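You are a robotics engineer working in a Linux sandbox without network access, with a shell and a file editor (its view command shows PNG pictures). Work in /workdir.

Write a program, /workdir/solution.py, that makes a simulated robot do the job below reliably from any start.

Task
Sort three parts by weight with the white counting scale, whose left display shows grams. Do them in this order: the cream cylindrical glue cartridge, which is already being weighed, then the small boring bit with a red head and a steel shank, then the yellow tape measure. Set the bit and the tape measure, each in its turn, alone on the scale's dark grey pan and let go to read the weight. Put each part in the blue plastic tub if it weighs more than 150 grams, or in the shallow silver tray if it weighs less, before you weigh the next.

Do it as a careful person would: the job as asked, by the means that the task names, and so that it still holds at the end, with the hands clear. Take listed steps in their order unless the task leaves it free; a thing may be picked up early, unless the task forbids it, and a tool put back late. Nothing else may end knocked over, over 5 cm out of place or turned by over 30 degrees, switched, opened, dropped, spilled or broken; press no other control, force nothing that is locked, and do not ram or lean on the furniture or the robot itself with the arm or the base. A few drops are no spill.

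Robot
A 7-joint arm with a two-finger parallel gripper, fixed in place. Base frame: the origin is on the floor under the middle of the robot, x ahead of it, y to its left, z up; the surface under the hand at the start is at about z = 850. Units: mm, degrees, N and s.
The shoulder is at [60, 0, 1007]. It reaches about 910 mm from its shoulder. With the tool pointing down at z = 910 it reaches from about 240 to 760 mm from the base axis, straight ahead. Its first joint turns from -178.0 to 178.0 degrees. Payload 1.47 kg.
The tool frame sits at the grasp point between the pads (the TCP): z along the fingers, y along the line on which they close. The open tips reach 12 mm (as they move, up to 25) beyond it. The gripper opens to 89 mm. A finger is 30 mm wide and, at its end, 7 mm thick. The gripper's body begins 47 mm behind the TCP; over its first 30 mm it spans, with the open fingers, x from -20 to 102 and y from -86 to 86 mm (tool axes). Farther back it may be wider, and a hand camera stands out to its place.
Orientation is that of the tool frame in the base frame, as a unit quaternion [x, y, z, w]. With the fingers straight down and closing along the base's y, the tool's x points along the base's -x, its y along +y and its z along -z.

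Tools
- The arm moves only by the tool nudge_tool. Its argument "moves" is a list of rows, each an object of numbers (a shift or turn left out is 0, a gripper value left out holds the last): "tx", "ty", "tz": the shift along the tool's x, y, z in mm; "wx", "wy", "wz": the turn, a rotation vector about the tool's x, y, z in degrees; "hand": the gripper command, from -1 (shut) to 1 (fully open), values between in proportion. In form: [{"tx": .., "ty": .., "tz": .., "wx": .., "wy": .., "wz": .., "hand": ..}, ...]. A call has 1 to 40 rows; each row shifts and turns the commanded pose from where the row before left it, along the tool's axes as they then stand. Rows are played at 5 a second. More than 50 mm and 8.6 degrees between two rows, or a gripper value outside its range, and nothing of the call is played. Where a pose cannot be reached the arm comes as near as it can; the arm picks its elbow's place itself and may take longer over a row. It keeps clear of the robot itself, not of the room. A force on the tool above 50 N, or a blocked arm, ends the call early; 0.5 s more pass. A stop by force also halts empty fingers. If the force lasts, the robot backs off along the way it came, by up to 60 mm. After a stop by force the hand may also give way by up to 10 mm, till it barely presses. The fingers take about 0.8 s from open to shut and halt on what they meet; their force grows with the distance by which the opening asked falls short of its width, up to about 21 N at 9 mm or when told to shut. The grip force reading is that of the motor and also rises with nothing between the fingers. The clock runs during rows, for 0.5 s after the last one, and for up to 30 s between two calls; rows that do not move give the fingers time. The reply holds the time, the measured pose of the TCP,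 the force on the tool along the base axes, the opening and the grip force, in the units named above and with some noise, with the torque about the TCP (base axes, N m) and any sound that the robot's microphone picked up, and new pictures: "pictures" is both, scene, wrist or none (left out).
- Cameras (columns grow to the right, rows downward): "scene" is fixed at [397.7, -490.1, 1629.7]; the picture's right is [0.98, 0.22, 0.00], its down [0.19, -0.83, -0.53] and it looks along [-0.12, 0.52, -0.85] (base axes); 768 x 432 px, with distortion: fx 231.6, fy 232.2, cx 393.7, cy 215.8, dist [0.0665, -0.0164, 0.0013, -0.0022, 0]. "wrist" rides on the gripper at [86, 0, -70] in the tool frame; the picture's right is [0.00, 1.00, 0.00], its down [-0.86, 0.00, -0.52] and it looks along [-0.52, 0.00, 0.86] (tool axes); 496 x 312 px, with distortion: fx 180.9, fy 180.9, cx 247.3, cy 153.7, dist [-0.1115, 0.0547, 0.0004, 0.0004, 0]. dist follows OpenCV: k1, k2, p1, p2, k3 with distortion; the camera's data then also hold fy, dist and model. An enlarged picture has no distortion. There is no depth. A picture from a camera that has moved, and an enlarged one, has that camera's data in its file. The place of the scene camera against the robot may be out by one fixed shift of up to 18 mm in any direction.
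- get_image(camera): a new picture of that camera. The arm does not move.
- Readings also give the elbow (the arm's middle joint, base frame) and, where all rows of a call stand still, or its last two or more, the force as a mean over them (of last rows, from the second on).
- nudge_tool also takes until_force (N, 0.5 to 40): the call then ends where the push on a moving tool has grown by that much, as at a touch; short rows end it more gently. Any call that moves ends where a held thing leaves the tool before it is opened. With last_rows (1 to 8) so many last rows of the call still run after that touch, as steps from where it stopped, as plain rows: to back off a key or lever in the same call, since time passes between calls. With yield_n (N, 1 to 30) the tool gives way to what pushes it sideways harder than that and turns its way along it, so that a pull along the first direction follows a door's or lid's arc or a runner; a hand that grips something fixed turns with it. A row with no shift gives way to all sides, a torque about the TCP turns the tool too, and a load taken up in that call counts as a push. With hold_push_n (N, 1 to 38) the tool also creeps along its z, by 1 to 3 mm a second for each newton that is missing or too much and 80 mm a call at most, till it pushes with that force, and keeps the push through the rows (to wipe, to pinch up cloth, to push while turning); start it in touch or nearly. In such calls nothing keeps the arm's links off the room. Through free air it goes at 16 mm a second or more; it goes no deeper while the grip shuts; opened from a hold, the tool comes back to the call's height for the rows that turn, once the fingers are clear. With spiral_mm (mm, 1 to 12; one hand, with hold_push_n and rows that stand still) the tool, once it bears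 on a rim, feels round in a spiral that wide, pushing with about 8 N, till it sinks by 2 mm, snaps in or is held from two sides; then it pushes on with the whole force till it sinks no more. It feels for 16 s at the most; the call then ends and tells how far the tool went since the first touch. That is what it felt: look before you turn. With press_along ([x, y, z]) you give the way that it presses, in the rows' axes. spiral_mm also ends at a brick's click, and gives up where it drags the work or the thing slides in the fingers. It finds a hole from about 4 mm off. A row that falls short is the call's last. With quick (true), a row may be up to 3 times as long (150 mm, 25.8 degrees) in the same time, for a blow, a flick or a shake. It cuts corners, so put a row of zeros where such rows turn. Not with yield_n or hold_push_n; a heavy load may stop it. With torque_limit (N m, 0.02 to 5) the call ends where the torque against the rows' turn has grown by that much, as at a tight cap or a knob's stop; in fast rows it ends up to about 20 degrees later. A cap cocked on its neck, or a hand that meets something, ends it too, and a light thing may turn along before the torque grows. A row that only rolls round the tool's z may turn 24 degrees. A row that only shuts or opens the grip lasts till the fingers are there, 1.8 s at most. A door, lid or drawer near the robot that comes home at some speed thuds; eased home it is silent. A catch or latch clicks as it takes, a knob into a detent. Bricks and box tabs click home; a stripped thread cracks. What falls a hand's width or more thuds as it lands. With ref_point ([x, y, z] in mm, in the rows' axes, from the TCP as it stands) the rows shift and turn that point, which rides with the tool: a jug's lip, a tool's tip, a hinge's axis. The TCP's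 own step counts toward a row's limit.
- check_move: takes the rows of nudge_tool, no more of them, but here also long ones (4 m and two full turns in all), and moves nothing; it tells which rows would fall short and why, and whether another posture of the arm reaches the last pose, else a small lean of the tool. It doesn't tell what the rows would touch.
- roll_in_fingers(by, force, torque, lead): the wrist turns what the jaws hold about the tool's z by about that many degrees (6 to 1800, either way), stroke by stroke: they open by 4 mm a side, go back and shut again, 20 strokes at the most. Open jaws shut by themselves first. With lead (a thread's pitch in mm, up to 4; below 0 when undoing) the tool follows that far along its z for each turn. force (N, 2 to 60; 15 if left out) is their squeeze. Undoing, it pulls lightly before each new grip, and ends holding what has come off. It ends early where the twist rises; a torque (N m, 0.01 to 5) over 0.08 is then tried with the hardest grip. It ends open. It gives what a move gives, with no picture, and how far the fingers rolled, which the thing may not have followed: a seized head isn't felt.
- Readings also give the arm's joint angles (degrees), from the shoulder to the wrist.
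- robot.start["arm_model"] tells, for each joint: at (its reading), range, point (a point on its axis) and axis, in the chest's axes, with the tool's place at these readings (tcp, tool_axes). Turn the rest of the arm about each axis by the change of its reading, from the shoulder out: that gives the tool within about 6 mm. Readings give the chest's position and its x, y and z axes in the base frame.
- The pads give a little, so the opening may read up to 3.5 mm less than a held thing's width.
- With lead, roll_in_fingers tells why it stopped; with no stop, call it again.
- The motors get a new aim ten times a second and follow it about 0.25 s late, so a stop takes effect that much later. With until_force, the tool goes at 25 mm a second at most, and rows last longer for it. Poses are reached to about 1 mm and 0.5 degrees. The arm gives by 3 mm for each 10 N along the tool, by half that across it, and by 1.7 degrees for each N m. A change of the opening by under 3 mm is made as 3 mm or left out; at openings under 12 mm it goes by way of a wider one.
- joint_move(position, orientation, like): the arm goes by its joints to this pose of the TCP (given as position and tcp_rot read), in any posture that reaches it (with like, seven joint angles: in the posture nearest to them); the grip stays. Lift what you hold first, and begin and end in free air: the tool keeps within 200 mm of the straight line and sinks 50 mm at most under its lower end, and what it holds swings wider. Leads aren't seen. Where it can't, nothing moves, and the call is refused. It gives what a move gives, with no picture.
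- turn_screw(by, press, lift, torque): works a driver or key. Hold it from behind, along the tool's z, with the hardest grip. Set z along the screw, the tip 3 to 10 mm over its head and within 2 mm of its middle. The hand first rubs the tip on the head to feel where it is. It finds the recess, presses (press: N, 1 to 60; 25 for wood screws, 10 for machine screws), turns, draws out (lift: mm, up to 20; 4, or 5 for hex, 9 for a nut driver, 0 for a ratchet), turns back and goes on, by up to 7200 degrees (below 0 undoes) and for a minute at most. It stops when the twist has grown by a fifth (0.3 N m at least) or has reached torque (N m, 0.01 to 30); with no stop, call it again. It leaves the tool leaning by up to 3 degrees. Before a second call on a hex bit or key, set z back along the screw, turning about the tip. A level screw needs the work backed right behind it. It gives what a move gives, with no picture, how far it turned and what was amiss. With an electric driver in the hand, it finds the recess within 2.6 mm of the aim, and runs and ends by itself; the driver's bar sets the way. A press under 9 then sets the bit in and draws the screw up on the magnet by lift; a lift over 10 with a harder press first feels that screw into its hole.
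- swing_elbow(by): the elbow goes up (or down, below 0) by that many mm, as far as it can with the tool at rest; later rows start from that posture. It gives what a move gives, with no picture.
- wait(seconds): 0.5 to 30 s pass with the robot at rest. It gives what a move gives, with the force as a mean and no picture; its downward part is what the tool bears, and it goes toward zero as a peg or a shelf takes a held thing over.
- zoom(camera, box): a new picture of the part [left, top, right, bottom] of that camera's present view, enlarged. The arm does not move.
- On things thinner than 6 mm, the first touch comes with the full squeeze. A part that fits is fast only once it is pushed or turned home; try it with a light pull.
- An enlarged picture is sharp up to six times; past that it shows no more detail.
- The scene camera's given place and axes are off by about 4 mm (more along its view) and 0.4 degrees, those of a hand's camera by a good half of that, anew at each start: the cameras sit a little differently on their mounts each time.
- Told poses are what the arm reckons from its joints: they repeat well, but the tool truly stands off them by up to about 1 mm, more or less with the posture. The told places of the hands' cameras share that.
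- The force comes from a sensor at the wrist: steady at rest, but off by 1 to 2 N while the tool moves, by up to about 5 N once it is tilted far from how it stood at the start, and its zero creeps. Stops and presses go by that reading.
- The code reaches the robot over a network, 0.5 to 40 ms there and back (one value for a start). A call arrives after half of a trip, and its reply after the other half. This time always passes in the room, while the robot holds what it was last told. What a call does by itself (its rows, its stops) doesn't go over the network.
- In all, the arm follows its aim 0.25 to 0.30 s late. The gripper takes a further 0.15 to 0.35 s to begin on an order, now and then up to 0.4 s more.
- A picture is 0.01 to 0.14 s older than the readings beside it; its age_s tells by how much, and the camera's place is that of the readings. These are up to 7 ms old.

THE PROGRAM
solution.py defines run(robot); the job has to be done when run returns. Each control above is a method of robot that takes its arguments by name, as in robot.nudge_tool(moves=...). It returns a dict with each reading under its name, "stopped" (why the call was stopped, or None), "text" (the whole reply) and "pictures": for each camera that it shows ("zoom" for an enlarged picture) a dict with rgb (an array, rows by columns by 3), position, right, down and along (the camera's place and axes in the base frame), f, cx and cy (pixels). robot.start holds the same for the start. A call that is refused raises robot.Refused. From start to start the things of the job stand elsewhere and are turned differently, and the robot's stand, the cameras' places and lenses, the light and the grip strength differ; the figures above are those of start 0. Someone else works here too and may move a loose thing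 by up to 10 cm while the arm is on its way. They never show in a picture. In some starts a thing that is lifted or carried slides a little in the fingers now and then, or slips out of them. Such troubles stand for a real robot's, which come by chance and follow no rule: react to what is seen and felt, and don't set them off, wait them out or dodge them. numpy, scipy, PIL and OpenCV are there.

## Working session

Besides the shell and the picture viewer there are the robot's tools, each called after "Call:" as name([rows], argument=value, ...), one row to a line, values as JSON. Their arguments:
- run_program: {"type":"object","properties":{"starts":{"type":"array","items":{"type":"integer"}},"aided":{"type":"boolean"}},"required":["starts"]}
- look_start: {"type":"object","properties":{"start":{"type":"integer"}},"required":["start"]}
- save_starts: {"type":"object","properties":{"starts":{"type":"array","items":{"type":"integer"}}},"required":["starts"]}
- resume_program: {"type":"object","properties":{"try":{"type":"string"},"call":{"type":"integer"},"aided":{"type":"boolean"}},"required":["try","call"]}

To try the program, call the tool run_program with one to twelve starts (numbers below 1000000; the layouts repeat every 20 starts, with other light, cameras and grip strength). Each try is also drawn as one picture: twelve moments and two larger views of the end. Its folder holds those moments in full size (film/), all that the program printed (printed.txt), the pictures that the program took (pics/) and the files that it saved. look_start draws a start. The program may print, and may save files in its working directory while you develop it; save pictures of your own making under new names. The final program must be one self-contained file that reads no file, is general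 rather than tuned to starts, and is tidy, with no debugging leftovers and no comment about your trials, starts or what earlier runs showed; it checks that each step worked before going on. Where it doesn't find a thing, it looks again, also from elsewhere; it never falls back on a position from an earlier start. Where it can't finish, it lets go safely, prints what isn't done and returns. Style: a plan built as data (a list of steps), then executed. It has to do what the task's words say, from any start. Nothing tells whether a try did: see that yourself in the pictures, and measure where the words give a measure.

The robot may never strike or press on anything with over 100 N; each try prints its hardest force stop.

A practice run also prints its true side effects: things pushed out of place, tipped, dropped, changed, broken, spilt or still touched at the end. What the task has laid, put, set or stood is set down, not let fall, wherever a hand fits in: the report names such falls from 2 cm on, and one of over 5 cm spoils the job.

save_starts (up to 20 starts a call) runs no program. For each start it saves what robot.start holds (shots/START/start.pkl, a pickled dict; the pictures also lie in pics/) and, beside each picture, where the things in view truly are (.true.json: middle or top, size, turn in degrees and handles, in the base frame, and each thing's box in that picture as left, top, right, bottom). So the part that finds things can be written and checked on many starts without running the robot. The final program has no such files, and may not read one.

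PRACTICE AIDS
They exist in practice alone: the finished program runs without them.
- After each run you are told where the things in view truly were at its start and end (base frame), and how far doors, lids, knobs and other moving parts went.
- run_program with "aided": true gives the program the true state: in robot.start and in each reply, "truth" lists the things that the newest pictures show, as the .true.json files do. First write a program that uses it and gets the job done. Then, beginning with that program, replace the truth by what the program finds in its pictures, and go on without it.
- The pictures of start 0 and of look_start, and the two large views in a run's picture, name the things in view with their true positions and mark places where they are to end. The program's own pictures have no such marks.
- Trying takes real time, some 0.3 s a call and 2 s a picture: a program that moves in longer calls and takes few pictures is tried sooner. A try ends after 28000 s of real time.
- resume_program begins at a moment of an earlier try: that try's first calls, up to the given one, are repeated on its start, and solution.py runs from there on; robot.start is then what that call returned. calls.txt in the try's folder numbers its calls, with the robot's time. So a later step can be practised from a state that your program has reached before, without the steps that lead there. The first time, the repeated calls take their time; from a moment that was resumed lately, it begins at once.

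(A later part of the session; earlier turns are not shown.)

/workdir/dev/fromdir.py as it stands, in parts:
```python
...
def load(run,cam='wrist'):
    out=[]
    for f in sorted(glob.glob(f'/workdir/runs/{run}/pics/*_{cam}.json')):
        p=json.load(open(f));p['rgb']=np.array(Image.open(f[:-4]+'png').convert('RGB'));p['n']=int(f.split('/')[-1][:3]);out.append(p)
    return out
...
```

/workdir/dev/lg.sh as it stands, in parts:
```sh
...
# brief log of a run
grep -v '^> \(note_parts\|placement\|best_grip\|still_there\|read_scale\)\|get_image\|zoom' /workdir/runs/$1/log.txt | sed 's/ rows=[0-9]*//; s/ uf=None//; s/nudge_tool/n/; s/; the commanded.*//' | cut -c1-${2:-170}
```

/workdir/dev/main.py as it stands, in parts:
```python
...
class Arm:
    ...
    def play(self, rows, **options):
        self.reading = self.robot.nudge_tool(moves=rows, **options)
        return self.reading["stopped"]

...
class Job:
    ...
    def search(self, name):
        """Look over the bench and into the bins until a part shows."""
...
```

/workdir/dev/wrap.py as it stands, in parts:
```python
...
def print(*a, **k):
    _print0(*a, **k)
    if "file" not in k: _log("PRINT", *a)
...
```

```bash
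cd /workdir; python dev/t_mast.py 033 | head -9; python - <<'E'
import glob,re,collections,pickle,os
res=collections.defaultdict(list)
for d in sorted(glob.glob('runs/*_start*')):
    m=re.match(r'runs/(\d+)_start(\d+)',d)
    f=d+'/printed.txt'
    if not os.path.exists(f): continue
    t=open(f).read()
    if 'g, for the' not in t and 'not done' not in t and 'Traceback' not in t: continue
    bad='not done' in t or 'Traceback' in t
    res[int(m[2])].append((m[1],'BAD' if bad else 'ok'))
for n,v in sorted(res.items()):
    if any(x[1]=='BAD' for x in v): print(n,v)
for f in sorted(glob.glob('runs/033*/rec.pkl')):
    r=pickle.load(open(f,'rb'))
    k='out of reach, approached as far as the arm can'
    print(f,[(x['n'],x['rep'][k]) for x in r if k in x['rep'] and x['name']!='swing_elbow'], sum(x['name']=='joint_move' for x in r))
E
grep -h '< survey' runs/033*/log.txt | cut -c1-330
```

```text
102 033_start45 111 [ -88.   72. 1255.] [  21.  -51. 1298.] [ 281.  288. 1021.] -133 0
103 033_start1109 85 [-103.   69. 1247.] [-111.   26. 1250.] [370. -48. 986.] 0 15
107 033_start86 161 [ -14.  125. 1267.] [  65.    4. 1305.] [ 380.  289. 1020.] -133 0
107 033_start1107 18 [ -60.   77. 1268.] [  13.  -42. 1298.] [ 332.  242. 1045.] -133 0
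109 033_start96 32 [ -42.   87. 1273.] [  43.  -19. 1304.] [ 334.  290. 1021.] -133 0
111 033_start1077 110 [-103.   61. 1249.] [  -7.  -72. 1288.] [ 284.  239. 1020.] -133 0
118 033_start71 17 [-101.   54. 1252.] [  -8.  -73. 1288.] [ 283.  239. 1020.] -133 0
154 033_start6 161 [  -6.   58. 1291.] [ -18.   32. 1293.] [ 490. -179. 1190.] 0 35
back -256 033_start45 92 [ 246.  180. 1047.] 44 0 25
0 [('007', 'BAD'), ('008', 'BAD'), ('010', 'ok')]
1 [('008', 'BAD'), ('010', 'ok')]
2 [('008', 'BAD'), ('011', 'ok')]
4 [('011', 'BAD')]
5 [('011', 'BAD')]
6 [('011', 'BAD'), ('033', 'ok')]
7 [('011', 'BAD')]
9 [('011', 'BAD')]
28 [('005', 'BAD')]
32 [('005', 'BAD')]
37 [('005', 'BAD')]
59 [('013', 'BAD'), ('014', 'ok')]
60 [('013', 'BAD'), ('014', 'ok')]
61 [('013', 'BAD'), ('014', 'ok')]
64 [('013', 'BAD'), ('014', 'ok')]
85 [('017', 'BAD'), ('018', 'ok')]
431 [('022', 'BAD'), ('030', 'ok')]
1107 [('030', 'BAD'), ('033', 'ok')]
runs/033_start1077/rec.pkl [] 1
runs/033_start1107/rec.pkl [] 1
runs/033_start1109/rec.pkl [] 1
runs/033_start45/rec.pkl [] 1
runs/033_start6/rec.pkl [] 1
runs/033_start71/rec.pkl [] 1
runs/033_start86/rec.pkl [] 1
runs/033_start96/rec.pkl [] 1
< survey mount [ 1.1  1.6 -1.2  0.   0.1  0.2] scale [599.2  99.9 850.   -0. ] tub [ 541.6 -228.7  850.   101.6] tray [ 446.  -493.8  850.   171. ]glue s0 [615.4  26.8 936.    0. ] m0.94 bori s0 [531.9 281.4 850.    0. ] m0.95 tape s0 [ 341.2 -256.8  850.    85.1] m0.93
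< survey mount [ 0.3  1.1 -0.4  0.2 -0.   0. ] scale [647.  101.2 850.   -0.1] tub [ 669.  -178.5  850.     0. ] tray [ 595.1 -449.5  850.    85.2]glue s0 [718.1 187.9 936.    0. ] m0.92 bori s0 [415.2 110.5 850.    0. ] m0.97 tape s0 [ 490.1 -113.3  850.     3.1] m0.94
< survey mount [ 0.6  1.2  2.3 -0.   0.1  0.2] scale [698.9  98.7 850.   -0.2] tub [ 720.8 -180.1  850.     0.1] tray [ 735.5 -474.3  850.    -5.2]glue s0 [739.6  17.1 936.    0. ] m0.96 bori s0 [410.  122.9 850.    0. ] m0.91 tape s0 [411.4 -54.5 850.   15.8] m0.94
< survey mount [ 2.5  1.6 -4.2  0.  -0.1 -0. ] scale [597.4 151.1 850.    0.3] tub [ 619.3 -127.8  850.     0.2] tray [ 526.6 -428.9  850.    50.3]glue s0 [540.5 114.  936.    0. ] m0.96 bori s0 [427.2 454.4 850.    0. ] m0.96 tape s0 [335.3  -0.6 850.  302.7] m0.95
< survey mount [-0.8 -0.2  2.6  0.2  0.3 -0.2] scale [697.4 150.6 850.   -0.2] tub [ 675.2 -161.9  850.    12. ] tray [ 571.6 -499.9  850.   171.5]glue s0 [741.4 193.5 936.    0. ] m0.95 bori s0 [490.9 522.4 850.    0. ] m0.98 tape s0 [ 465.  -322.1  850.    30.8] m0.96
< survey mount [-1.6  1.4 -1.3  0.   0.1 -0.2] scale [597.9 101.3 850.    0.2] tub [ 621.2 -177.1  850.    -0.1] tray [ 436.1 -452.2  850.   132.5]glue s0 [648.9  68.3 936.    0. ] m0.90 bori s0 [302.7 557.9 850.    0. ] m0.93 tape s0 [ 344.2 -143.6  850.   245. ] m0.96
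< survey mount [-3.6  1.7 -6.   0.1 -0.2 -0.2] scale [696.3 149.7 850.    0.1] tub [ 673.2 -163.   850.    11.9] tray [ 569.5 -499.8  850.    -8.9]glue s0 [740.7 191.6 936.    0. ] m0.95 bori s0 [491.8 524.3 850.    0. ] m0.99 tape s0 [ 464.  -321.4  850.    36.4] m0.96
< survey mount [-0.4  2.5 -5.5 -0.  -0.   0.1] scale [648.  150.  850.   -0.2] tub [ 670.2 -129.5  850.    -0.1] tray [ 577.4 -610.6  850.    34. ]glue s0 [570.  162.2 936.    0. ] m0.94 bori s1 [568.2 335.2 850.  -15.4] m0.89 tape s0 [ 363.3 -218.4  850.   142.4] m0.91Traceback (most recent call last):
  File "/workdir/dev/t_mast.py", line 40, in <module>
    p=M.HandPose(M.polar(0,r,z),0,pitch); print(r,pitch,z,round(elbow(p)[1]),round(p.droop()),round(p.stretch()))
                 ^^^^^^^
AttributeError: module 'main' has no attribute 'polar'
```

Call:
run_program(starts=[4,5,7,9,28,32,37])

```text
start 4: the program ran to its end; ended at 295 s after 157 calls; force stops 0; side effects: none; picture: runs/034_start4/film.png
truly, at the start (base frame, mm): glue cartridge middle [660.0, 63.0, 966.0], turned -50.0 degrees; picking tub middle [670.0, -230.0, 885.0], turned -180.0 degrees; hinge boring bit middle [459.0, 223.0, 881.0], turned 100.0 degrees; scale pan top [690.0, 50.0, 936.0], turned -90.0 degrees; drip tray middle [437.0, -649.0, 870.0], turned -129.0 degrees; tape measure middle [382.0, -308.0, 867.0], turned 118.0 degrees; piece weight dial middle [438.0, -50.0, 895.0], turned to -0.0 degrees (shut -60.0, open 60.0); tare button middle [490.0, 140.0, 944.0], slid to -0.0 (shut 0.0, open 4.0)
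truly, at the end (base frame, mm): glue cartridge middle [621.0, -227.0, 884.0], turned -76.0 degrees; picking tub middle [670.0, -230.0, 885.0], turned -180.0 degrees; hinge boring bit middle [438.0, -650.0, 885.0], turned -51.0 degrees; scale pan top [690.0, 50.0, 936.0], turned -90.0 degrees; drip tray middle [437.0, -649.0, 870.0], turned -129.0 degrees; tape measure middle [721.0, -227.0, 871.0], turned 143.0 degrees; piece weight dial middle [438.0, -50.0, 895.0], turned to -0.0 degrees (shut -60.0, open 60.0); scale pan middle [690.0, 50.0, 930.0], slid to -0.0 (shut -2.0, open 8.0); tare button middle [490.0, 140.0, 944.0], slid to -0.0 (shut 0.0, open 4.0); counting scale middle [650.0, 50.0, 894.0], turned -90.0 degrees
truly, parts that move: piece weight dial turns from -60 (shut) to 60 (open) degrees: -0 at the start, -0 to -0 on the way, -0 at the end; tare button slides from 0 (shut) to 4 (open) mm: -0 at the start, -0 to -0 on the way, -0 at the end; scale pan slides from -2 (shut) to 8 (open) mm: 0.2 at the start, -0 to 0.2 on the way, -0 at the end; print button slides from 0 (shut) to 4 (open) mm: -0 at the start, -0 to -0 on the way, -0 at the end; printer lid turns from 0 (shut) to 95 (open) degrees: -0 at the start, -0 to -0 on the way, -0 at the end; repair wax stick drawer slides from 0 (shut) to 440 (open) mm: 0 at the start, 0 to 0 on the way, 0 at the end; third bottom right small parts cabinet drawer slides from 0 (shut) to 125 (open) mm: 0 at the start, 0 to 0 on the way, 0 at the end
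glue cartridge: 197 g, for the tub
boring bit: 90 g, for the tray
tape measure: 200 g, for the tub

start 5: the program ran to its end; ended at 348 s after 189 calls; force stops 0; side effects: none; picture: runs/034_start5/film.png
truly, at the start (base frame, mm): glue cartridge middle [543.0, 112.0, 966.0], turned -134.0 degrees; picking tub middle [620.0, -130.0, 885.0], turned -180.0 degrees; hinge boring bit middle [429.0, 454.0, 881.0], turned -177.0 degrees; scale pan top [640.0, 150.0, 936.0], turned -90.0 degrees; drip tray middle [526.0, -430.0, 870.0], turned 50.0 degrees; tape measure middle [337.0, -1.0, 867.0], turned -58.0 degrees; tare button middle [440.0, 240.0, 944.0], slid to -0.0 (shut 0.0, open 4.0); piece weight dial middle [388.0, 50.0, 895.0], turned to -0.0 degrees (shut -60.0, open 60.0); print button middle [554.0, 465.0, 931.0], slid to -0.0 (shut 0.0, open 4.0); scale pan middle [640.0, 150.0, 930.0], slid to 0.2 (shut -2.0, open 8.0); counting scale middle [600.0, 150.0, 894.0], turned -90.0 degrees
truly, at the end (base frame, mm): glue cartridge middle [671.0, -129.0, 884.0], turned -164.0 degrees; picking tub middle [620.0, -130.0, 885.0], turned -180.0 degrees; hinge boring bit middle [528.0, -432.0, 885.0], turned 78.0 degrees; scale pan top [640.0, 150.0, 936.0], turned -90.0 degrees; drip tray middle [526.0, -430.0, 870.0], turned 50.0 degrees; tape measure middle [581.0, -131.0, 871.0], turned -135.0 degrees; piece weight dial middle [388.0, 50.0, 895.0], turned to -0.0 degrees (shut -60.0, open 60.0); scale pan middle [640.0, 150.0, 930.0], slid to -0.0 (shut -2.0, open 8.0)
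truly, parts that move: tare button slides from 0 (shut) to 4 (open) mm: -0 at the start, -0 to -0 on the way, -0 at the end; piece weight dial turns from -60 (shut) to 60 (open) degrees: -0 at the start, -0 to -0 on the way, -0 at the end; print button slides from 0 (shut) to 4 (open) mm: -0 at the start, -0 to -0 on the way, -0 at the end; scale pan slides from -2 (shut) to 8 (open) mm: 0.2 at the start, -0 to 0.2 on the way, -0 at the end; third bottom right small parts cabinet drawer slides from 0 (shut) to 125 (open) mm: 0 at the start, 0 to 0 on the way, 0 at the end; third bottom third small parts cabinet drawer slides from 0 (shut) to 125 (open) mm: 0 at the start, 0 to 0 on the way, 0 at the end; third third right small parts cabinet drawer slides from 0 (shut) to 125 (open) mm: 0 at the start, 0 to 0 on the way, 0 at the end; printer lid turns from 0 (shut) to 95 (open) degrees: -0 at the start, -0 to -0 on the way, -0 at the end
glue cartridge: 197 g, for the tub
boring bit: 90 g, for the tray
the tape measure fell out of the fingers
trying again: stopped in row 6: the held thing left the tool; the commanded pose is now the measured one
trying again: the fingers closed to 71.7 mm
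tape measure: 200 g, for the tub

start 7: the program ran to its end; ended at 313 s after 171 calls; force stops 0; side effects: none; picture: runs/034_start7/film.png
truly, at the start (base frame, mm): glue cartridge middle [719.0, 187.0, 966.0], turned 71.0 degrees; picking tub middle [670.0, -180.0, 885.0], turned -180.0 degrees; hinge boring bit middle [414.0, 109.0, 881.0], turned -2.0 degrees; scale pan top [690.0, 100.0, 936.0], turned -90.0 degrees; drip tray middle [595.0, -451.0, 870.0], turned 85.0 degrees; tape measure middle [491.0, -113.0, 867.0], turned 0.0 degrees; tare button middle [490.0, 190.0, 944.0], slid to -0.0 (shut 0.0, open 4.0); piece weight dial middle [438.0, 0.0, 895.0], turned to -0.0 degrees (shut -60.0, open 60.0)
truly, at the end (base frame, mm): glue cartridge middle [720.0, -178.0, 884.0], turned 39.0 degrees; picking tub middle [670.0, -180.0, 885.0], turned -180.0 degrees; hinge boring bit middle [599.0, -409.0, 885.0], turned -24.0 degrees; scale pan top [690.0, 100.0, 936.0], turned -90.0 degrees; drip tray middle [595.0, -451.0, 870.0], turned 85.0 degrees; tape measure middle [622.0, -179.0, 871.0], turned -32.0 degrees; piece weight dial middle [438.0, 0.0, 895.0], turned to -0.0 degrees (shut -60.0, open 60.0); scale pan middle [690.0, 100.0, 930.0], slid to -0.0 (shut -2.0, open 8.0); counting scale middle [650.0, 100.0, 894.0], turned -90.0 degrees; tare button middle [490.0, 190.0, 944.0], slid to -0.0 (shut 0.0, open 4.0)
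truly, parts that move: tare button slides from 0 (shut) to 4 (open) mm: -0 at the start, -0 to -0 on the way, -0 at the end; piece weight dial turns from -60 (shut) to 60 (open) degrees: -0 at the start, -0 to -0 on the way, -0 at the end; scale pan slides from -2 (shut) to 8 (open) mm: 0.2 at the start, -0 to 0.2 on the way, -0 at the end; print button slides from 0 (shut) to 4 (open) mm: -0 at the start, -0 to -0 on the way, -0 at the end; printer lid turns from 0 (shut) to 95 (open) degrees: -0 at the start, -0 to -0 on the way, -0 at the end; third bottom second small parts cabinet drawer slides from 0 (shut) to 125 (open) mm: 0 at the start, 0 to 0 on the way, 0 at the end; repair wax stick drawer slides from 0 (shut) to 440 (open) mm: 0 at the start, 0 to 0 on the way, 0 at the end; third bottom right small parts cabinet drawer slides from 0 (shut) to 125 (open) mm: 0 at the start, 0 to 0 on the way, 0 at the end
glue cartridge: 197 g, for the tub
boring bit: 90 g, for the tray
tape measure: 200 g, for the tub

start 9: the program ran to its end; ended at 275 s after 153 calls; force stops 0; side effects: none; picture: runs/034_start9/film.png
truly, at the start (base frame, mm): glue cartridge middle [736.0, 19.0, 966.0], turned -152.0 degrees; picking tub middle [720.0, -180.0, 885.0], turned -180.0 degrees; hinge boring bit middle [410.0, 123.0, 881.0], turned -20.0 degrees; scale pan top [740.0, 100.0, 936.0], turned -90.0 degrees; drip tray middle [733.0, -473.0, 870.0], turned -5.0 degrees; tape measure middle [411.0, -53.0, 867.0], turned 14.0 degrees; tare button middle [540.0, 190.0, 944.0], slid to -0.0 (shut 0.0, open 4.0); piece weight dial middle [488.0, 0.0, 895.0], turned to -0.0 degrees (shut -60.0, open 60.0)
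truly, at the end (base frame, mm): glue cartridge middle [672.0, -179.0, 884.0], turned -169.0 degrees; picking tub middle [720.0, -180.0, 885.0], turned -180.0 degrees; hinge boring bit middle [705.0, -469.0, 885.0], turned -71.0 degrees; scale pan top [740.0, 100.0, 936.0], turned -90.0 degrees; drip tray middle [733.0, -473.0, 870.0], turned -5.0 degrees; tape measure middle [752.0, -178.0, 871.0], turned -29.0 degrees; piece weight dial middle [488.0, 0.0, 895.0], turned to -0.0 degrees (shut -60.0, open 60.0)
truly, parts that move: tare button slides from 0 (shut) to 4 (open) mm: -0 at the start, -0 to -0 on the way, -0 at the end; piece weight dial turns from -60 (shut) to 60 (open) degrees: -0 at the start, -0 to -0 on the way, -0 at the end; scale pan slides from -2 (shut) to 8 (open) mm: 0.2 at the start, -0 to 0.2 on the way, -0 at the end; print button slides from 0 (shut) to 4 (open) mm: -0 at the start, -0 to -0 on the way, -0 at the end; third bottom right small parts cabinet drawer slides from 0 (shut) to 125 (open) mm: 0 at the start, 0 to 0 on the way, 0 at the end; third bottom third small parts cabinet drawer slides from 0 (shut) to 125 (open) mm: 0 at the start, 0 to 0 on the way, 0 at the end; repair wax stick drawer slides from 0 (shut) to 440 (open) mm: 0 at the start, 0 to 0 on the way, 0 at the end; printer lid turns from 0 (shut) to 95 (open) degrees: -0 at the start, -0 to -0 on the way, -0 at the end
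glue cartridge: 197 g, for the tub
boring bit: 90 g, for the tray
tape measure: 200 g, for the tub

start 28: the program ran to its end; ended at 312 s after 171 calls; force stops 0; side effects: none; picture: runs/034_start28/film.png
truly, at the start (base frame, mm): glue cartridge middle [786.0, 86.0, 966.0], turned 30.0 degrees; picking tub middle [670.0, -180.0, 885.0], turned -180.0 degrees; hinge boring bit middle [390.0, 424.0, 881.0], turned -119.0 degrees; scale pan top [690.0, 100.0, 936.0], turned -90.0 degrees; drip tray middle [598.0, -411.0, 870.0], turned -69.0 degrees; tape measure middle [471.0, -121.0, 867.0], turned -33.0 degrees; piece weight dial middle [438.0, 0.0, 895.0], turned to -0.0 degrees (shut -60.0, open 60.0); tare button middle [490.0, 190.0, 944.0], slid to -0.0 (shut 0.0, open 4.0); counting scale middle [650.0, 100.0, 894.0], turned -90.0 degrees; scale pan middle [690.0, 100.0, 930.0], slid to 0.2 (shut -2.0, open 8.0)
truly, at the end (base frame, mm): glue cartridge middle [721.0, -180.0, 884.0], turned 22.0 degrees; picking tub middle [670.0, -180.0, 885.0], turned -180.0 degrees; hinge boring bit middle [598.0, -412.0, 885.0], turned 150.0 degrees; scale pan top [690.0, 100.0, 936.0], turned -90.0 degrees; drip tray middle [598.0, -411.0, 870.0], turned -69.0 degrees; tape measure middle [622.0, -182.0, 871.0], turned -32.0 degrees; piece weight dial middle [438.0, 0.0, 895.0], turned to -0.0 degrees (shut -60.0, open 60.0); scale pan middle [690.0, 100.0, 930.0], slid to -0.0 (shut -2.0, open 8.0)
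truly, parts that move: piece weight dial turns from -60 (shut) to 60 (open) degrees: -0 at the start, -0 to -0 on the way, -0 at the end; tare button slides from 0 (shut) to 4 (open) mm: -0 at the start, -0 to -0 on the way, -0 at the end; scale pan slides from -2 (shut) to 8 (open) mm: 0.2 at the start, -0 to 0.2 on the way, -0 at the end; print button slides from 0 (shut) to 4 (open) mm: -0 at the start, -0 to -0 on the way, -0 at the end; printer lid turns from 0 (shut) to 95 (open) degrees: -0 at the start, -0 to -0 on the way, -0 at the end; third bottom third small parts cabinet drawer slides from 0 (shut) to 125 (open) mm: 0 at the start, 0 to 0 on the way, 0 at the end; third bottom right small parts cabinet drawer slides from 0 (shut) to 125 (open) mm: 0 at the start, 0 to 0 on the way, 0 at the end; third bottom second small parts cabinet drawer slides from 0 (shut) to 125 (open) mm: 0 at the start, 0 to 0 on the way, 0 at the end
glue cartridge: 197 g, for the tub
boring bit: 90 g, for the tray
trying again: the fingers closed to 72.0 mm
tape measure: 200 g, for the tub

start 32: the program ran to its end; ended at 300 s after 158 calls; force stops 0; side effects: none; picture: runs/034_start32/film.png
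truly, at the start (base frame, mm): glue cartridge middle [652.0, 249.0, 966.0], turned -106.0 degrees; picking tub middle [615.0, -250.0, 885.0], turned -75.0 degrees; hinge boring bit middle [573.0, 394.0, 881.0], turned 68.0 degrees; scale pan top [640.0, 150.0, 936.0], turned -90.0 degrees; drip tray middle [527.0, -540.0, 870.0], turned -130.0 degrees; tape measure middle [434.0, -224.0, 867.0], turned 102.0 degrees; tare button middle [440.0, 240.0, 944.0], slid to -0.0 (shut 0.0, open 4.0); piece weight dial middle [388.0, 50.0, 895.0], turned to -0.0 degrees (shut -60.0, open 60.0); counting scale middle [600.0, 150.0, 894.0], turned -90.0 degrees; print button middle [554.0, 465.0, 931.0], slid to -0.0 (shut 0.0, open 4.0); scale pan middle [640.0, 150.0, 930.0], slid to 0.2 (shut -2.0, open 8.0)
truly, at the end (base frame, mm): glue cartridge middle [627.0, -298.0, 884.0], turned 163.0 degrees; picking tub middle [615.0, -250.0, 885.0], turned -75.0 degrees; hinge boring bit middle [527.0, -540.0, 885.0], turned -10.0 degrees; scale pan top [640.0, 150.0, 936.0], turned -90.0 degrees; drip tray middle [527.0, -540.0, 870.0], turned -130.0 degrees; tape measure middle [603.0, -200.0, 871.0], turned 49.0 degrees; piece weight dial middle [388.0, 50.0, 895.0], turned to -0.0 degrees (shut -60.0, open 60.0)
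truly, parts that move: tare button slides from 0 (shut) to 4 (open) mm: -0 at the start, -0 to -0 on the way, -0 at the end; piece weight dial turns from -60 (shut) to 60 (open) degrees: -0 at the start, -0 to -0 on the way, -0 at the end; print button slides from 0 (shut) to 4 (open) mm: -0 at the start, -0 to -0 on the way, -0 at the end; scale pan slides from -2 (shut) to 8 (open) mm: 0.2 at the start, -0 to 0.2 on the way, -0 at the end; third bottom right small parts cabinet drawer slides from 0 (shut) to 125 (open) mm: 0 at the start, 0 to 0 on the way, 0 at the end; third bottom third small parts cabinet drawer slides from 0 (shut) to 125 (open) mm: 0 at the start, 0 to 0 on the way, 0 at the end; third third right small parts cabinet drawer slides from 0 (shut) to 125 (open) mm: 0 at the start, 0 to 0 on the way, 0 at the end; printer lid turns from 0 (shut) to 95 (open) degrees: -0 at the start, -0 to -0 on the way, -0 at the end
glue cartridge: 197 g, for the tub
boring bit: 90 g, for the tray
tape measure: 200 g, for the tub

start 37: the program ran to its end; ended at 298 s after 164 calls; force stops 0; side effects: none; picture: runs/034_start37/film.png
truly, at the start (base frame, mm): glue cartridge middle [612.0, 28.0, 966.0], turned -96.0 degrees; picking tub middle [541.0, -229.0, 885.0], turned 102.0 degrees; hinge boring bit middle [531.0, 282.0, 881.0], turned -14.0 degrees; scale pan top [640.0, 100.0, 936.0], turned -90.0 degrees; drip tray middle [446.0, -495.0, 870.0], turned 171.0 degrees; tape measure middle [341.0, -256.0, 867.0], turned 77.0 degrees; tare button middle [440.0, 190.0, 944.0], slid to -0.0 (shut 0.0, open 4.0); print button middle [554.0, 415.0, 931.0], slid to -0.0 (shut 0.0, open 4.0); piece weight dial middle [388.0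, 0.0, 895.0], turned to -0.0 degrees (shut -60.0, open 60.0); scale pan middle [640.0, 100.0, 930.0], slid to 0.2 (shut -2.0, open 8.0); counting scale middle [600.0, 100.0, 894.0], turned -90.0 degrees; printer lid middle [669.0, 470.0, 966.0], turned to -0.0 degrees (shut 0.0, open 95.0)
truly, at the end (base frame, mm): glue cartridge middle [551.0, -278.0, 884.0], turned -156.0 degrees; picking tub middle [541.0, -229.0, 885.0], turned 102.0 degrees; hinge boring bit middle [447.0, -496.0, 885.0], turned -103.0 degrees; scale pan top [640.0, 100.0, 936.0], turned -90.0 degrees; drip tray middle [446.0, -495.0, 870.0], turned 171.0 degrees; tape measure middle [535.0, -189.0, 871.0], turned 47.0 degrees; piece weight dial middle [388.0, 0.0, 895.0], turned to -0.0 degrees (shut -60.0, open 60.0)
truly, parts that move: tare button slides from 0 (shut) to 4 (open) mm: -0 at the start, -0 to -0 on the way, -0 at the end; print button slides from 0 (shut) to 4 (open) mm: -0 at the start, -0 to -0 on the way, -0 at the end; piece weight dial turns from -60 (shut) to 60 (open) degrees: -0 at the start, -0 to -0 on the way, -0 at the end; scale pan slides from -2 (shut) to 8 (open) mm: 0.2 at the start, -0 to 0.2 on the way, -0 at the end; printer lid turns from 0 (shut) to 95 (open) degrees: -0 at the start, -0 to -0 on the way, -0 at the end; third bottom right small parts cabinet drawer slides from 0 (shut) to 125 (open) mm: 0 at the start, 0 to 0 on the way, 0 at the end; third bottom third small parts cabinet drawer slides from 0 (shut) to 125 (open) mm: 0 at the start, 0 to 0 on the way, 0 at the end; third third right small parts cabinet drawer slides from 0 (shut) to 125 (open) mm: 0 at the start, 0 to 0 on the way, 0 at the end
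glue cartridge: 197 g, for the tub
boring bit: 90 g, for the tray
tape measure: 200 g, for the tub
```

```bash
cd /workdir; for s in 28 5; do echo == $s; grep -v 'get_image\|zoom' runs/034_start$s/log.txt | sed 's/ rows=[0-9]*//; s/ uf=None//; s/nudge_tool/n/; s/; the commanded.*//; s/ j=.*\]//' | grep -B22 -A22 'closed to' | grep -v '^> \(best_grip\|locate\)' | cut -c1-130; done
```

```text
== 28
   #81 n t=156.0 p=[ 596.7 -410.9  923.9] w=27.6 F=[ 0.   0.  -0.6]  
   #82 n t=157.5 p=[ 596.7 -410.9  923.9] w=88.7 F=[ 0.   0.  -0.6]  
> inspect tray
   #83 n t=160.2 p=[ 541.4 -366.9 1119.1] w=88.7 F=[ 0.5 -0.7 -0.7]  
   #85 n t=162.8 p=[ 546.2 -371.3  994. ] w=88.7 F=[ 0.6 -0.7 -0.8]  
< seen v1 bori s0 [ 596.1 -411.7  853.     0. ] m0.98
> weigh tape measure
   #87 n t=166.0 p=[ 410.6 -102.4  976.7] w=88.7 F=[ 0.4 -0.6 -1.3]  
< seen v1 tape s0 [ 467.5 -121.4  850.   328.4] m0.94
> approach tape measure scale
< best_grip c7.3 h18/65 p30 tw64 yaw406 hover948
   #89 swing_elbow t=168.7 p=[ 410.7 -102.6  976.7] w=88.7 F=[ 0.3 -0.6 -1.2]  
   #90 n t=171.9 p=[ 463.8 -125.8  947.6] w=88.7 F=[-0.1  0.2 -1.8]  
< seen v1 tape s0 [ 470.2 -123.4  850.   328.1] m0.97
> pick tape measure
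   #92 n t=172.7 p=[ 463.8 -125.8  947.6] w=88.7 F=[-0.1  0.2 -1.8]  
   #93 n t=174.3 p=[ 466.4 -126.7  948.2] w=88.7 F=[-0.2  0.  -1.7]  
   #94 n uf=5 t=177.8 p=[ 466.6 -127.1  876.7] w=88.7 F=[-0.3  0.1 -1.8]  
   #95 n t=179.7 p=[ 466.7 -127.4  877.2] w=72.0 F=[-0.7  0.2  0.1]  
PRINT trying again: the fingers closed to 72.0 mm
> recover 
   #96 n t=181.0 p=[ 466.4 -127.3  876.1] w=88.3 F=[-0.4  0.2 -0.8]  
   #97 n t=183.0 p=[ 466.1 -126.9  948.6] w=88.3 F=[-0.2  0.1 -1.8]  
   #98 n t=183.7 p=[ 466.2 -126.9  948.5] w=88.3 F=[-0.1  0.1 -1.8]  
   #99 wait t=185.7 p=[ 466.2 -126.9  948.5] w=88.3 F=[-0.1  0.1 -1.8]  
> inspect tub
   #100 swing_elbow t=187.6 p=[ 466.3 -126.8  948.4] w=88.3 F=[-0.2  0.3 -1.8]  
   #101 n t=190.8 p=[ 601.1 -159.5 1149.7] w=88.3 F=[ 0.3 -0.5 -1.2]  
   #103 n t=194.1 p=[ 409.5 -105.1  976.4] w=88.3 F=[ 0.3 -0.5 -1.3]  
< seen v1 tape s0 [ 466.9 -120.   850.   326.5] m0.95
> approach tape measure scale
< best_grip c8.3 h18/65 p0 tw-29 yaw314 hover948
   #105 n t=198.0 p=[ 466.8 -120.3  947.8] w=88.3 F=[-0.1 -0.1 -0.3]  
< seen v1 tape s0 [ 467.7 -119.4  850.   325.6] m0.88
> pick tape measure
   #107 n t=198.9 p=[ 466.7 -120.3  947.8] w=88.3 F=[-0.1 -0.1 -0.4]  
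   #108 n t=200.5 p=[ 467.5 -120.   948.4] w=88.3 F=[-0.2 -0.  -0.5]  
   #109 n uf=5 t=204.2 p=[ 467.5 -119.5  871.6] w=88.3 F=[-0.1  0.  -0.4]  
   #110 n t=206.1 p=[ 467.7 -119.5  872. ] w=65.2 F=[-0.  -0.  -0.4]  
   #111 n t=208.3 p=[ 466.8 -121.   947. ] w=65.2 F=[-0.2 -0.2 -2.5]  
== 5
   #107 n t=207.5 p=[ 350.     8.9 1003.2] w=30.3 F=[-0.8  0.4 -0.3] stopped in row 6: the held thing left the tool
PRINT the tape measure fell out of the fingers
PRINT trying again: stopped in row 6: the held thing left the tool
> recover 
   #108 n t=208.9 p=[ 349.8    9.  1003. ] w=47.9 F=[-0.2  0.5 -0.3]  
   #109 n t=210.4 p=[ 349.8    9.  1003. ] w=47.9 F=[-0.1  0.5 -0.2]  
   #110 n t=212.3 p=[ 349.8    9.  1003. ] w=88.7 F=[-0.2  0.5 -0.2]  
   #111 wait t=214.4 p=[ 349.8    9.  1003.1] w=88.7 F=[-0.1  0.5 -0.2]  
   #112 n t=219.4 p=[328.7   8.3 991.9] w=88.7 F=[ 0.   0.4 -0.2]  
< seen v1 tape s0 [338.9  22.9 850.  307.5] m0.90
> approach tape measure scale
< best_grip c28.9 h22/65 p0 tw9 yaw374 hover929
> look_round 
   #114 n t=223.5 p=[339.   23.1 928.6] w=88.7 F=[ 0.4  0.8 -0.2]  
< seen v1 tape s0 [337.5  22.4 850.  309.7] m0.88
> pick tape measure
   #116 n t=224.4 p=[339.   23.1 928.7] w=88.7 F=[ 0.2  0.8 -0. ]  
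   #117 n t=226.0 p=[339.   23.  928.7] w=88.7 F=[ 0.2  0.8 -0. ]  
   #118 n uf=5 t=228.4 p=[339.2  22.8 884. ] w=88.7 F=[0.4 0.9 0. ]  
   #119 n t=230.3 p=[338.9  22.9 885. ] w=71.7 F=[-0.   0.5  1.6]  
PRINT trying again: the fingers closed to 71.7 mm
> recover 
   #120 n t=231.4 p=[339.   22.6 884.2] w=88.7 F=[-0.   0.5  0.6]  
   #121 n t=233.2 p=[338.7  22.8 920.6] w=88.7 F=[-0.2  0.6 -0.1]  
   #122 n t=234.0 p=[338.7  22.8 920.6] w=88.7 F=[-0.1  0.7 -0.2]  
   #123 wait t=236.0 p=[338.7  22.8 920.6] w=88.7 F=[-0.1  0.7 -0.2]  
   #124 n t=237.8 p=[317.1  21.6 992.2] w=88.7 F=[-0.2  0.4  0.2]  
< seen v1 tape s0 [335.8  25.8 850.  298.1] m0.84
> approach tape measure scale
< best_grip c31.1 h22/65 p0 tw35 yaw400 hover973
> look_round 
   #126 n t=242.0 p=[335.7  25.9 972.7] w=88.7 F=[-0.1  0.6 -0. ]  
< seen v1 tape s0 [335.4  25.1 850.  296.5] m0.81
> pick tape measure
   #128 n t=243.0 p=[335.6  25.9 972.7] w=88.7 F=[-0.1  0.6 -0.1]  
   #129 n t=244.6 p=[335.8  25.8 972.7] w=88.7 F=[ 0.   0.4 -0.1]  
   #130 n uf=5 t=248.7 p=[336.2  24.8 884.6] w=88.7 F=[ 0.   0.6 -0.1]  
   #131 n t=250.6 p=[336.3  25.2 885. ] w=68.7 F=[0.  0.7 0.1]  
   #132 n t=252.8 p=[335.6  26.4 973.2] w=68.7 F=[-0.1  0.3 -2.1]  
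> place scale
< placement c0.0 p0 tw0 [597.6 149.4 970. ] hover1010
```

```bash
cd /workdir; cp dev/main.py solution.py; md5sum solution.py dev/main_v7.py; awk 'length>120 && $0 !~ /^[.+# ]+$/ {print FNR": "length}' solution.py; python -m pyflakes solution.py 2>&1 | head; python - <<'E'
import ast,re,collections
src=open('/workdir/solution.py').read(); t=ast.parse(src)
names=[n.name for n in ast.walk(t) if isinstance(n,(ast.FunctionDef,ast.ClassDef))]
for n in t.body:
    if isinstance(n,ast.Assign):
        for x in ast.walk(n.targets[0]):
            if isinstance(x,ast.Name): names.append(x.id)
    if isinstance(n,(ast.Import,ast.ImportFrom)): names+=[(a.asname or a.name) for a in n.names]
print('used once:',[n for n in set(names) if len(re.findall(r'\b'+n+r'\b',src))<2])
print([l for l in src.split('\n') if re.search(r'open\(|pickle|truth|trial|debug|TODO|start \d',l)])
E
sed -n '/def survey/,/def weigh/p' solution.py
```

```text
962f29cf3508590e74acde20e8a75e10  solution.py
962f29cf3508590e74acde20e8a75e10  dev/main_v7.py
python3.13: No module named pyflakes
used once: ['run']
[]
    def survey(self):
        """Find the bench, the scale and the two bins."""
        pictures = self.robot.start["pictures"]
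        self.wood = {camera: wood_chroma(pictures[camera]["rgb"]) for camera in ("wrist", "scene")}
        views = [self.view_of(pictures["wrist"])]
        self.bench.find_top(views + [View(pictures["scene"], self.wood["scene"])])
        spots = self.bench.ground[self.bench.top]
        spots = spots[np.linalg.norm(spots - SHOULDER, axis=1) < 850]
        self.lookouts = [lookout(angle) for angle in np.linspace(*np.percentile(azimuth(spots.T), (8, 92)), 5)]
        detours = cycle((0, 70, 35, 105))

        def attempt():
            detour = next(detours)
            self.arm.unwind(self.lookouts[0].further_out(detour))
            for pose in self.lookouts:
                self.arm.go(pose.further_out(detour))
                views.append(self.look())
            self.bench.find_top(views)
            missing = [name for name in STATIONS if not self.bench.find_station(name, views)]
            if missing:
                raise Setback("cannot find the " + " or the ".join(missing))
        self.persist(attempt)
        self.mount = self.bench.calibrate(views)
        for view in views:
            self.bench.carve(view)
        for name in STANCES:
            self.note_part(name, views)

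    def weigh(self, name):
```

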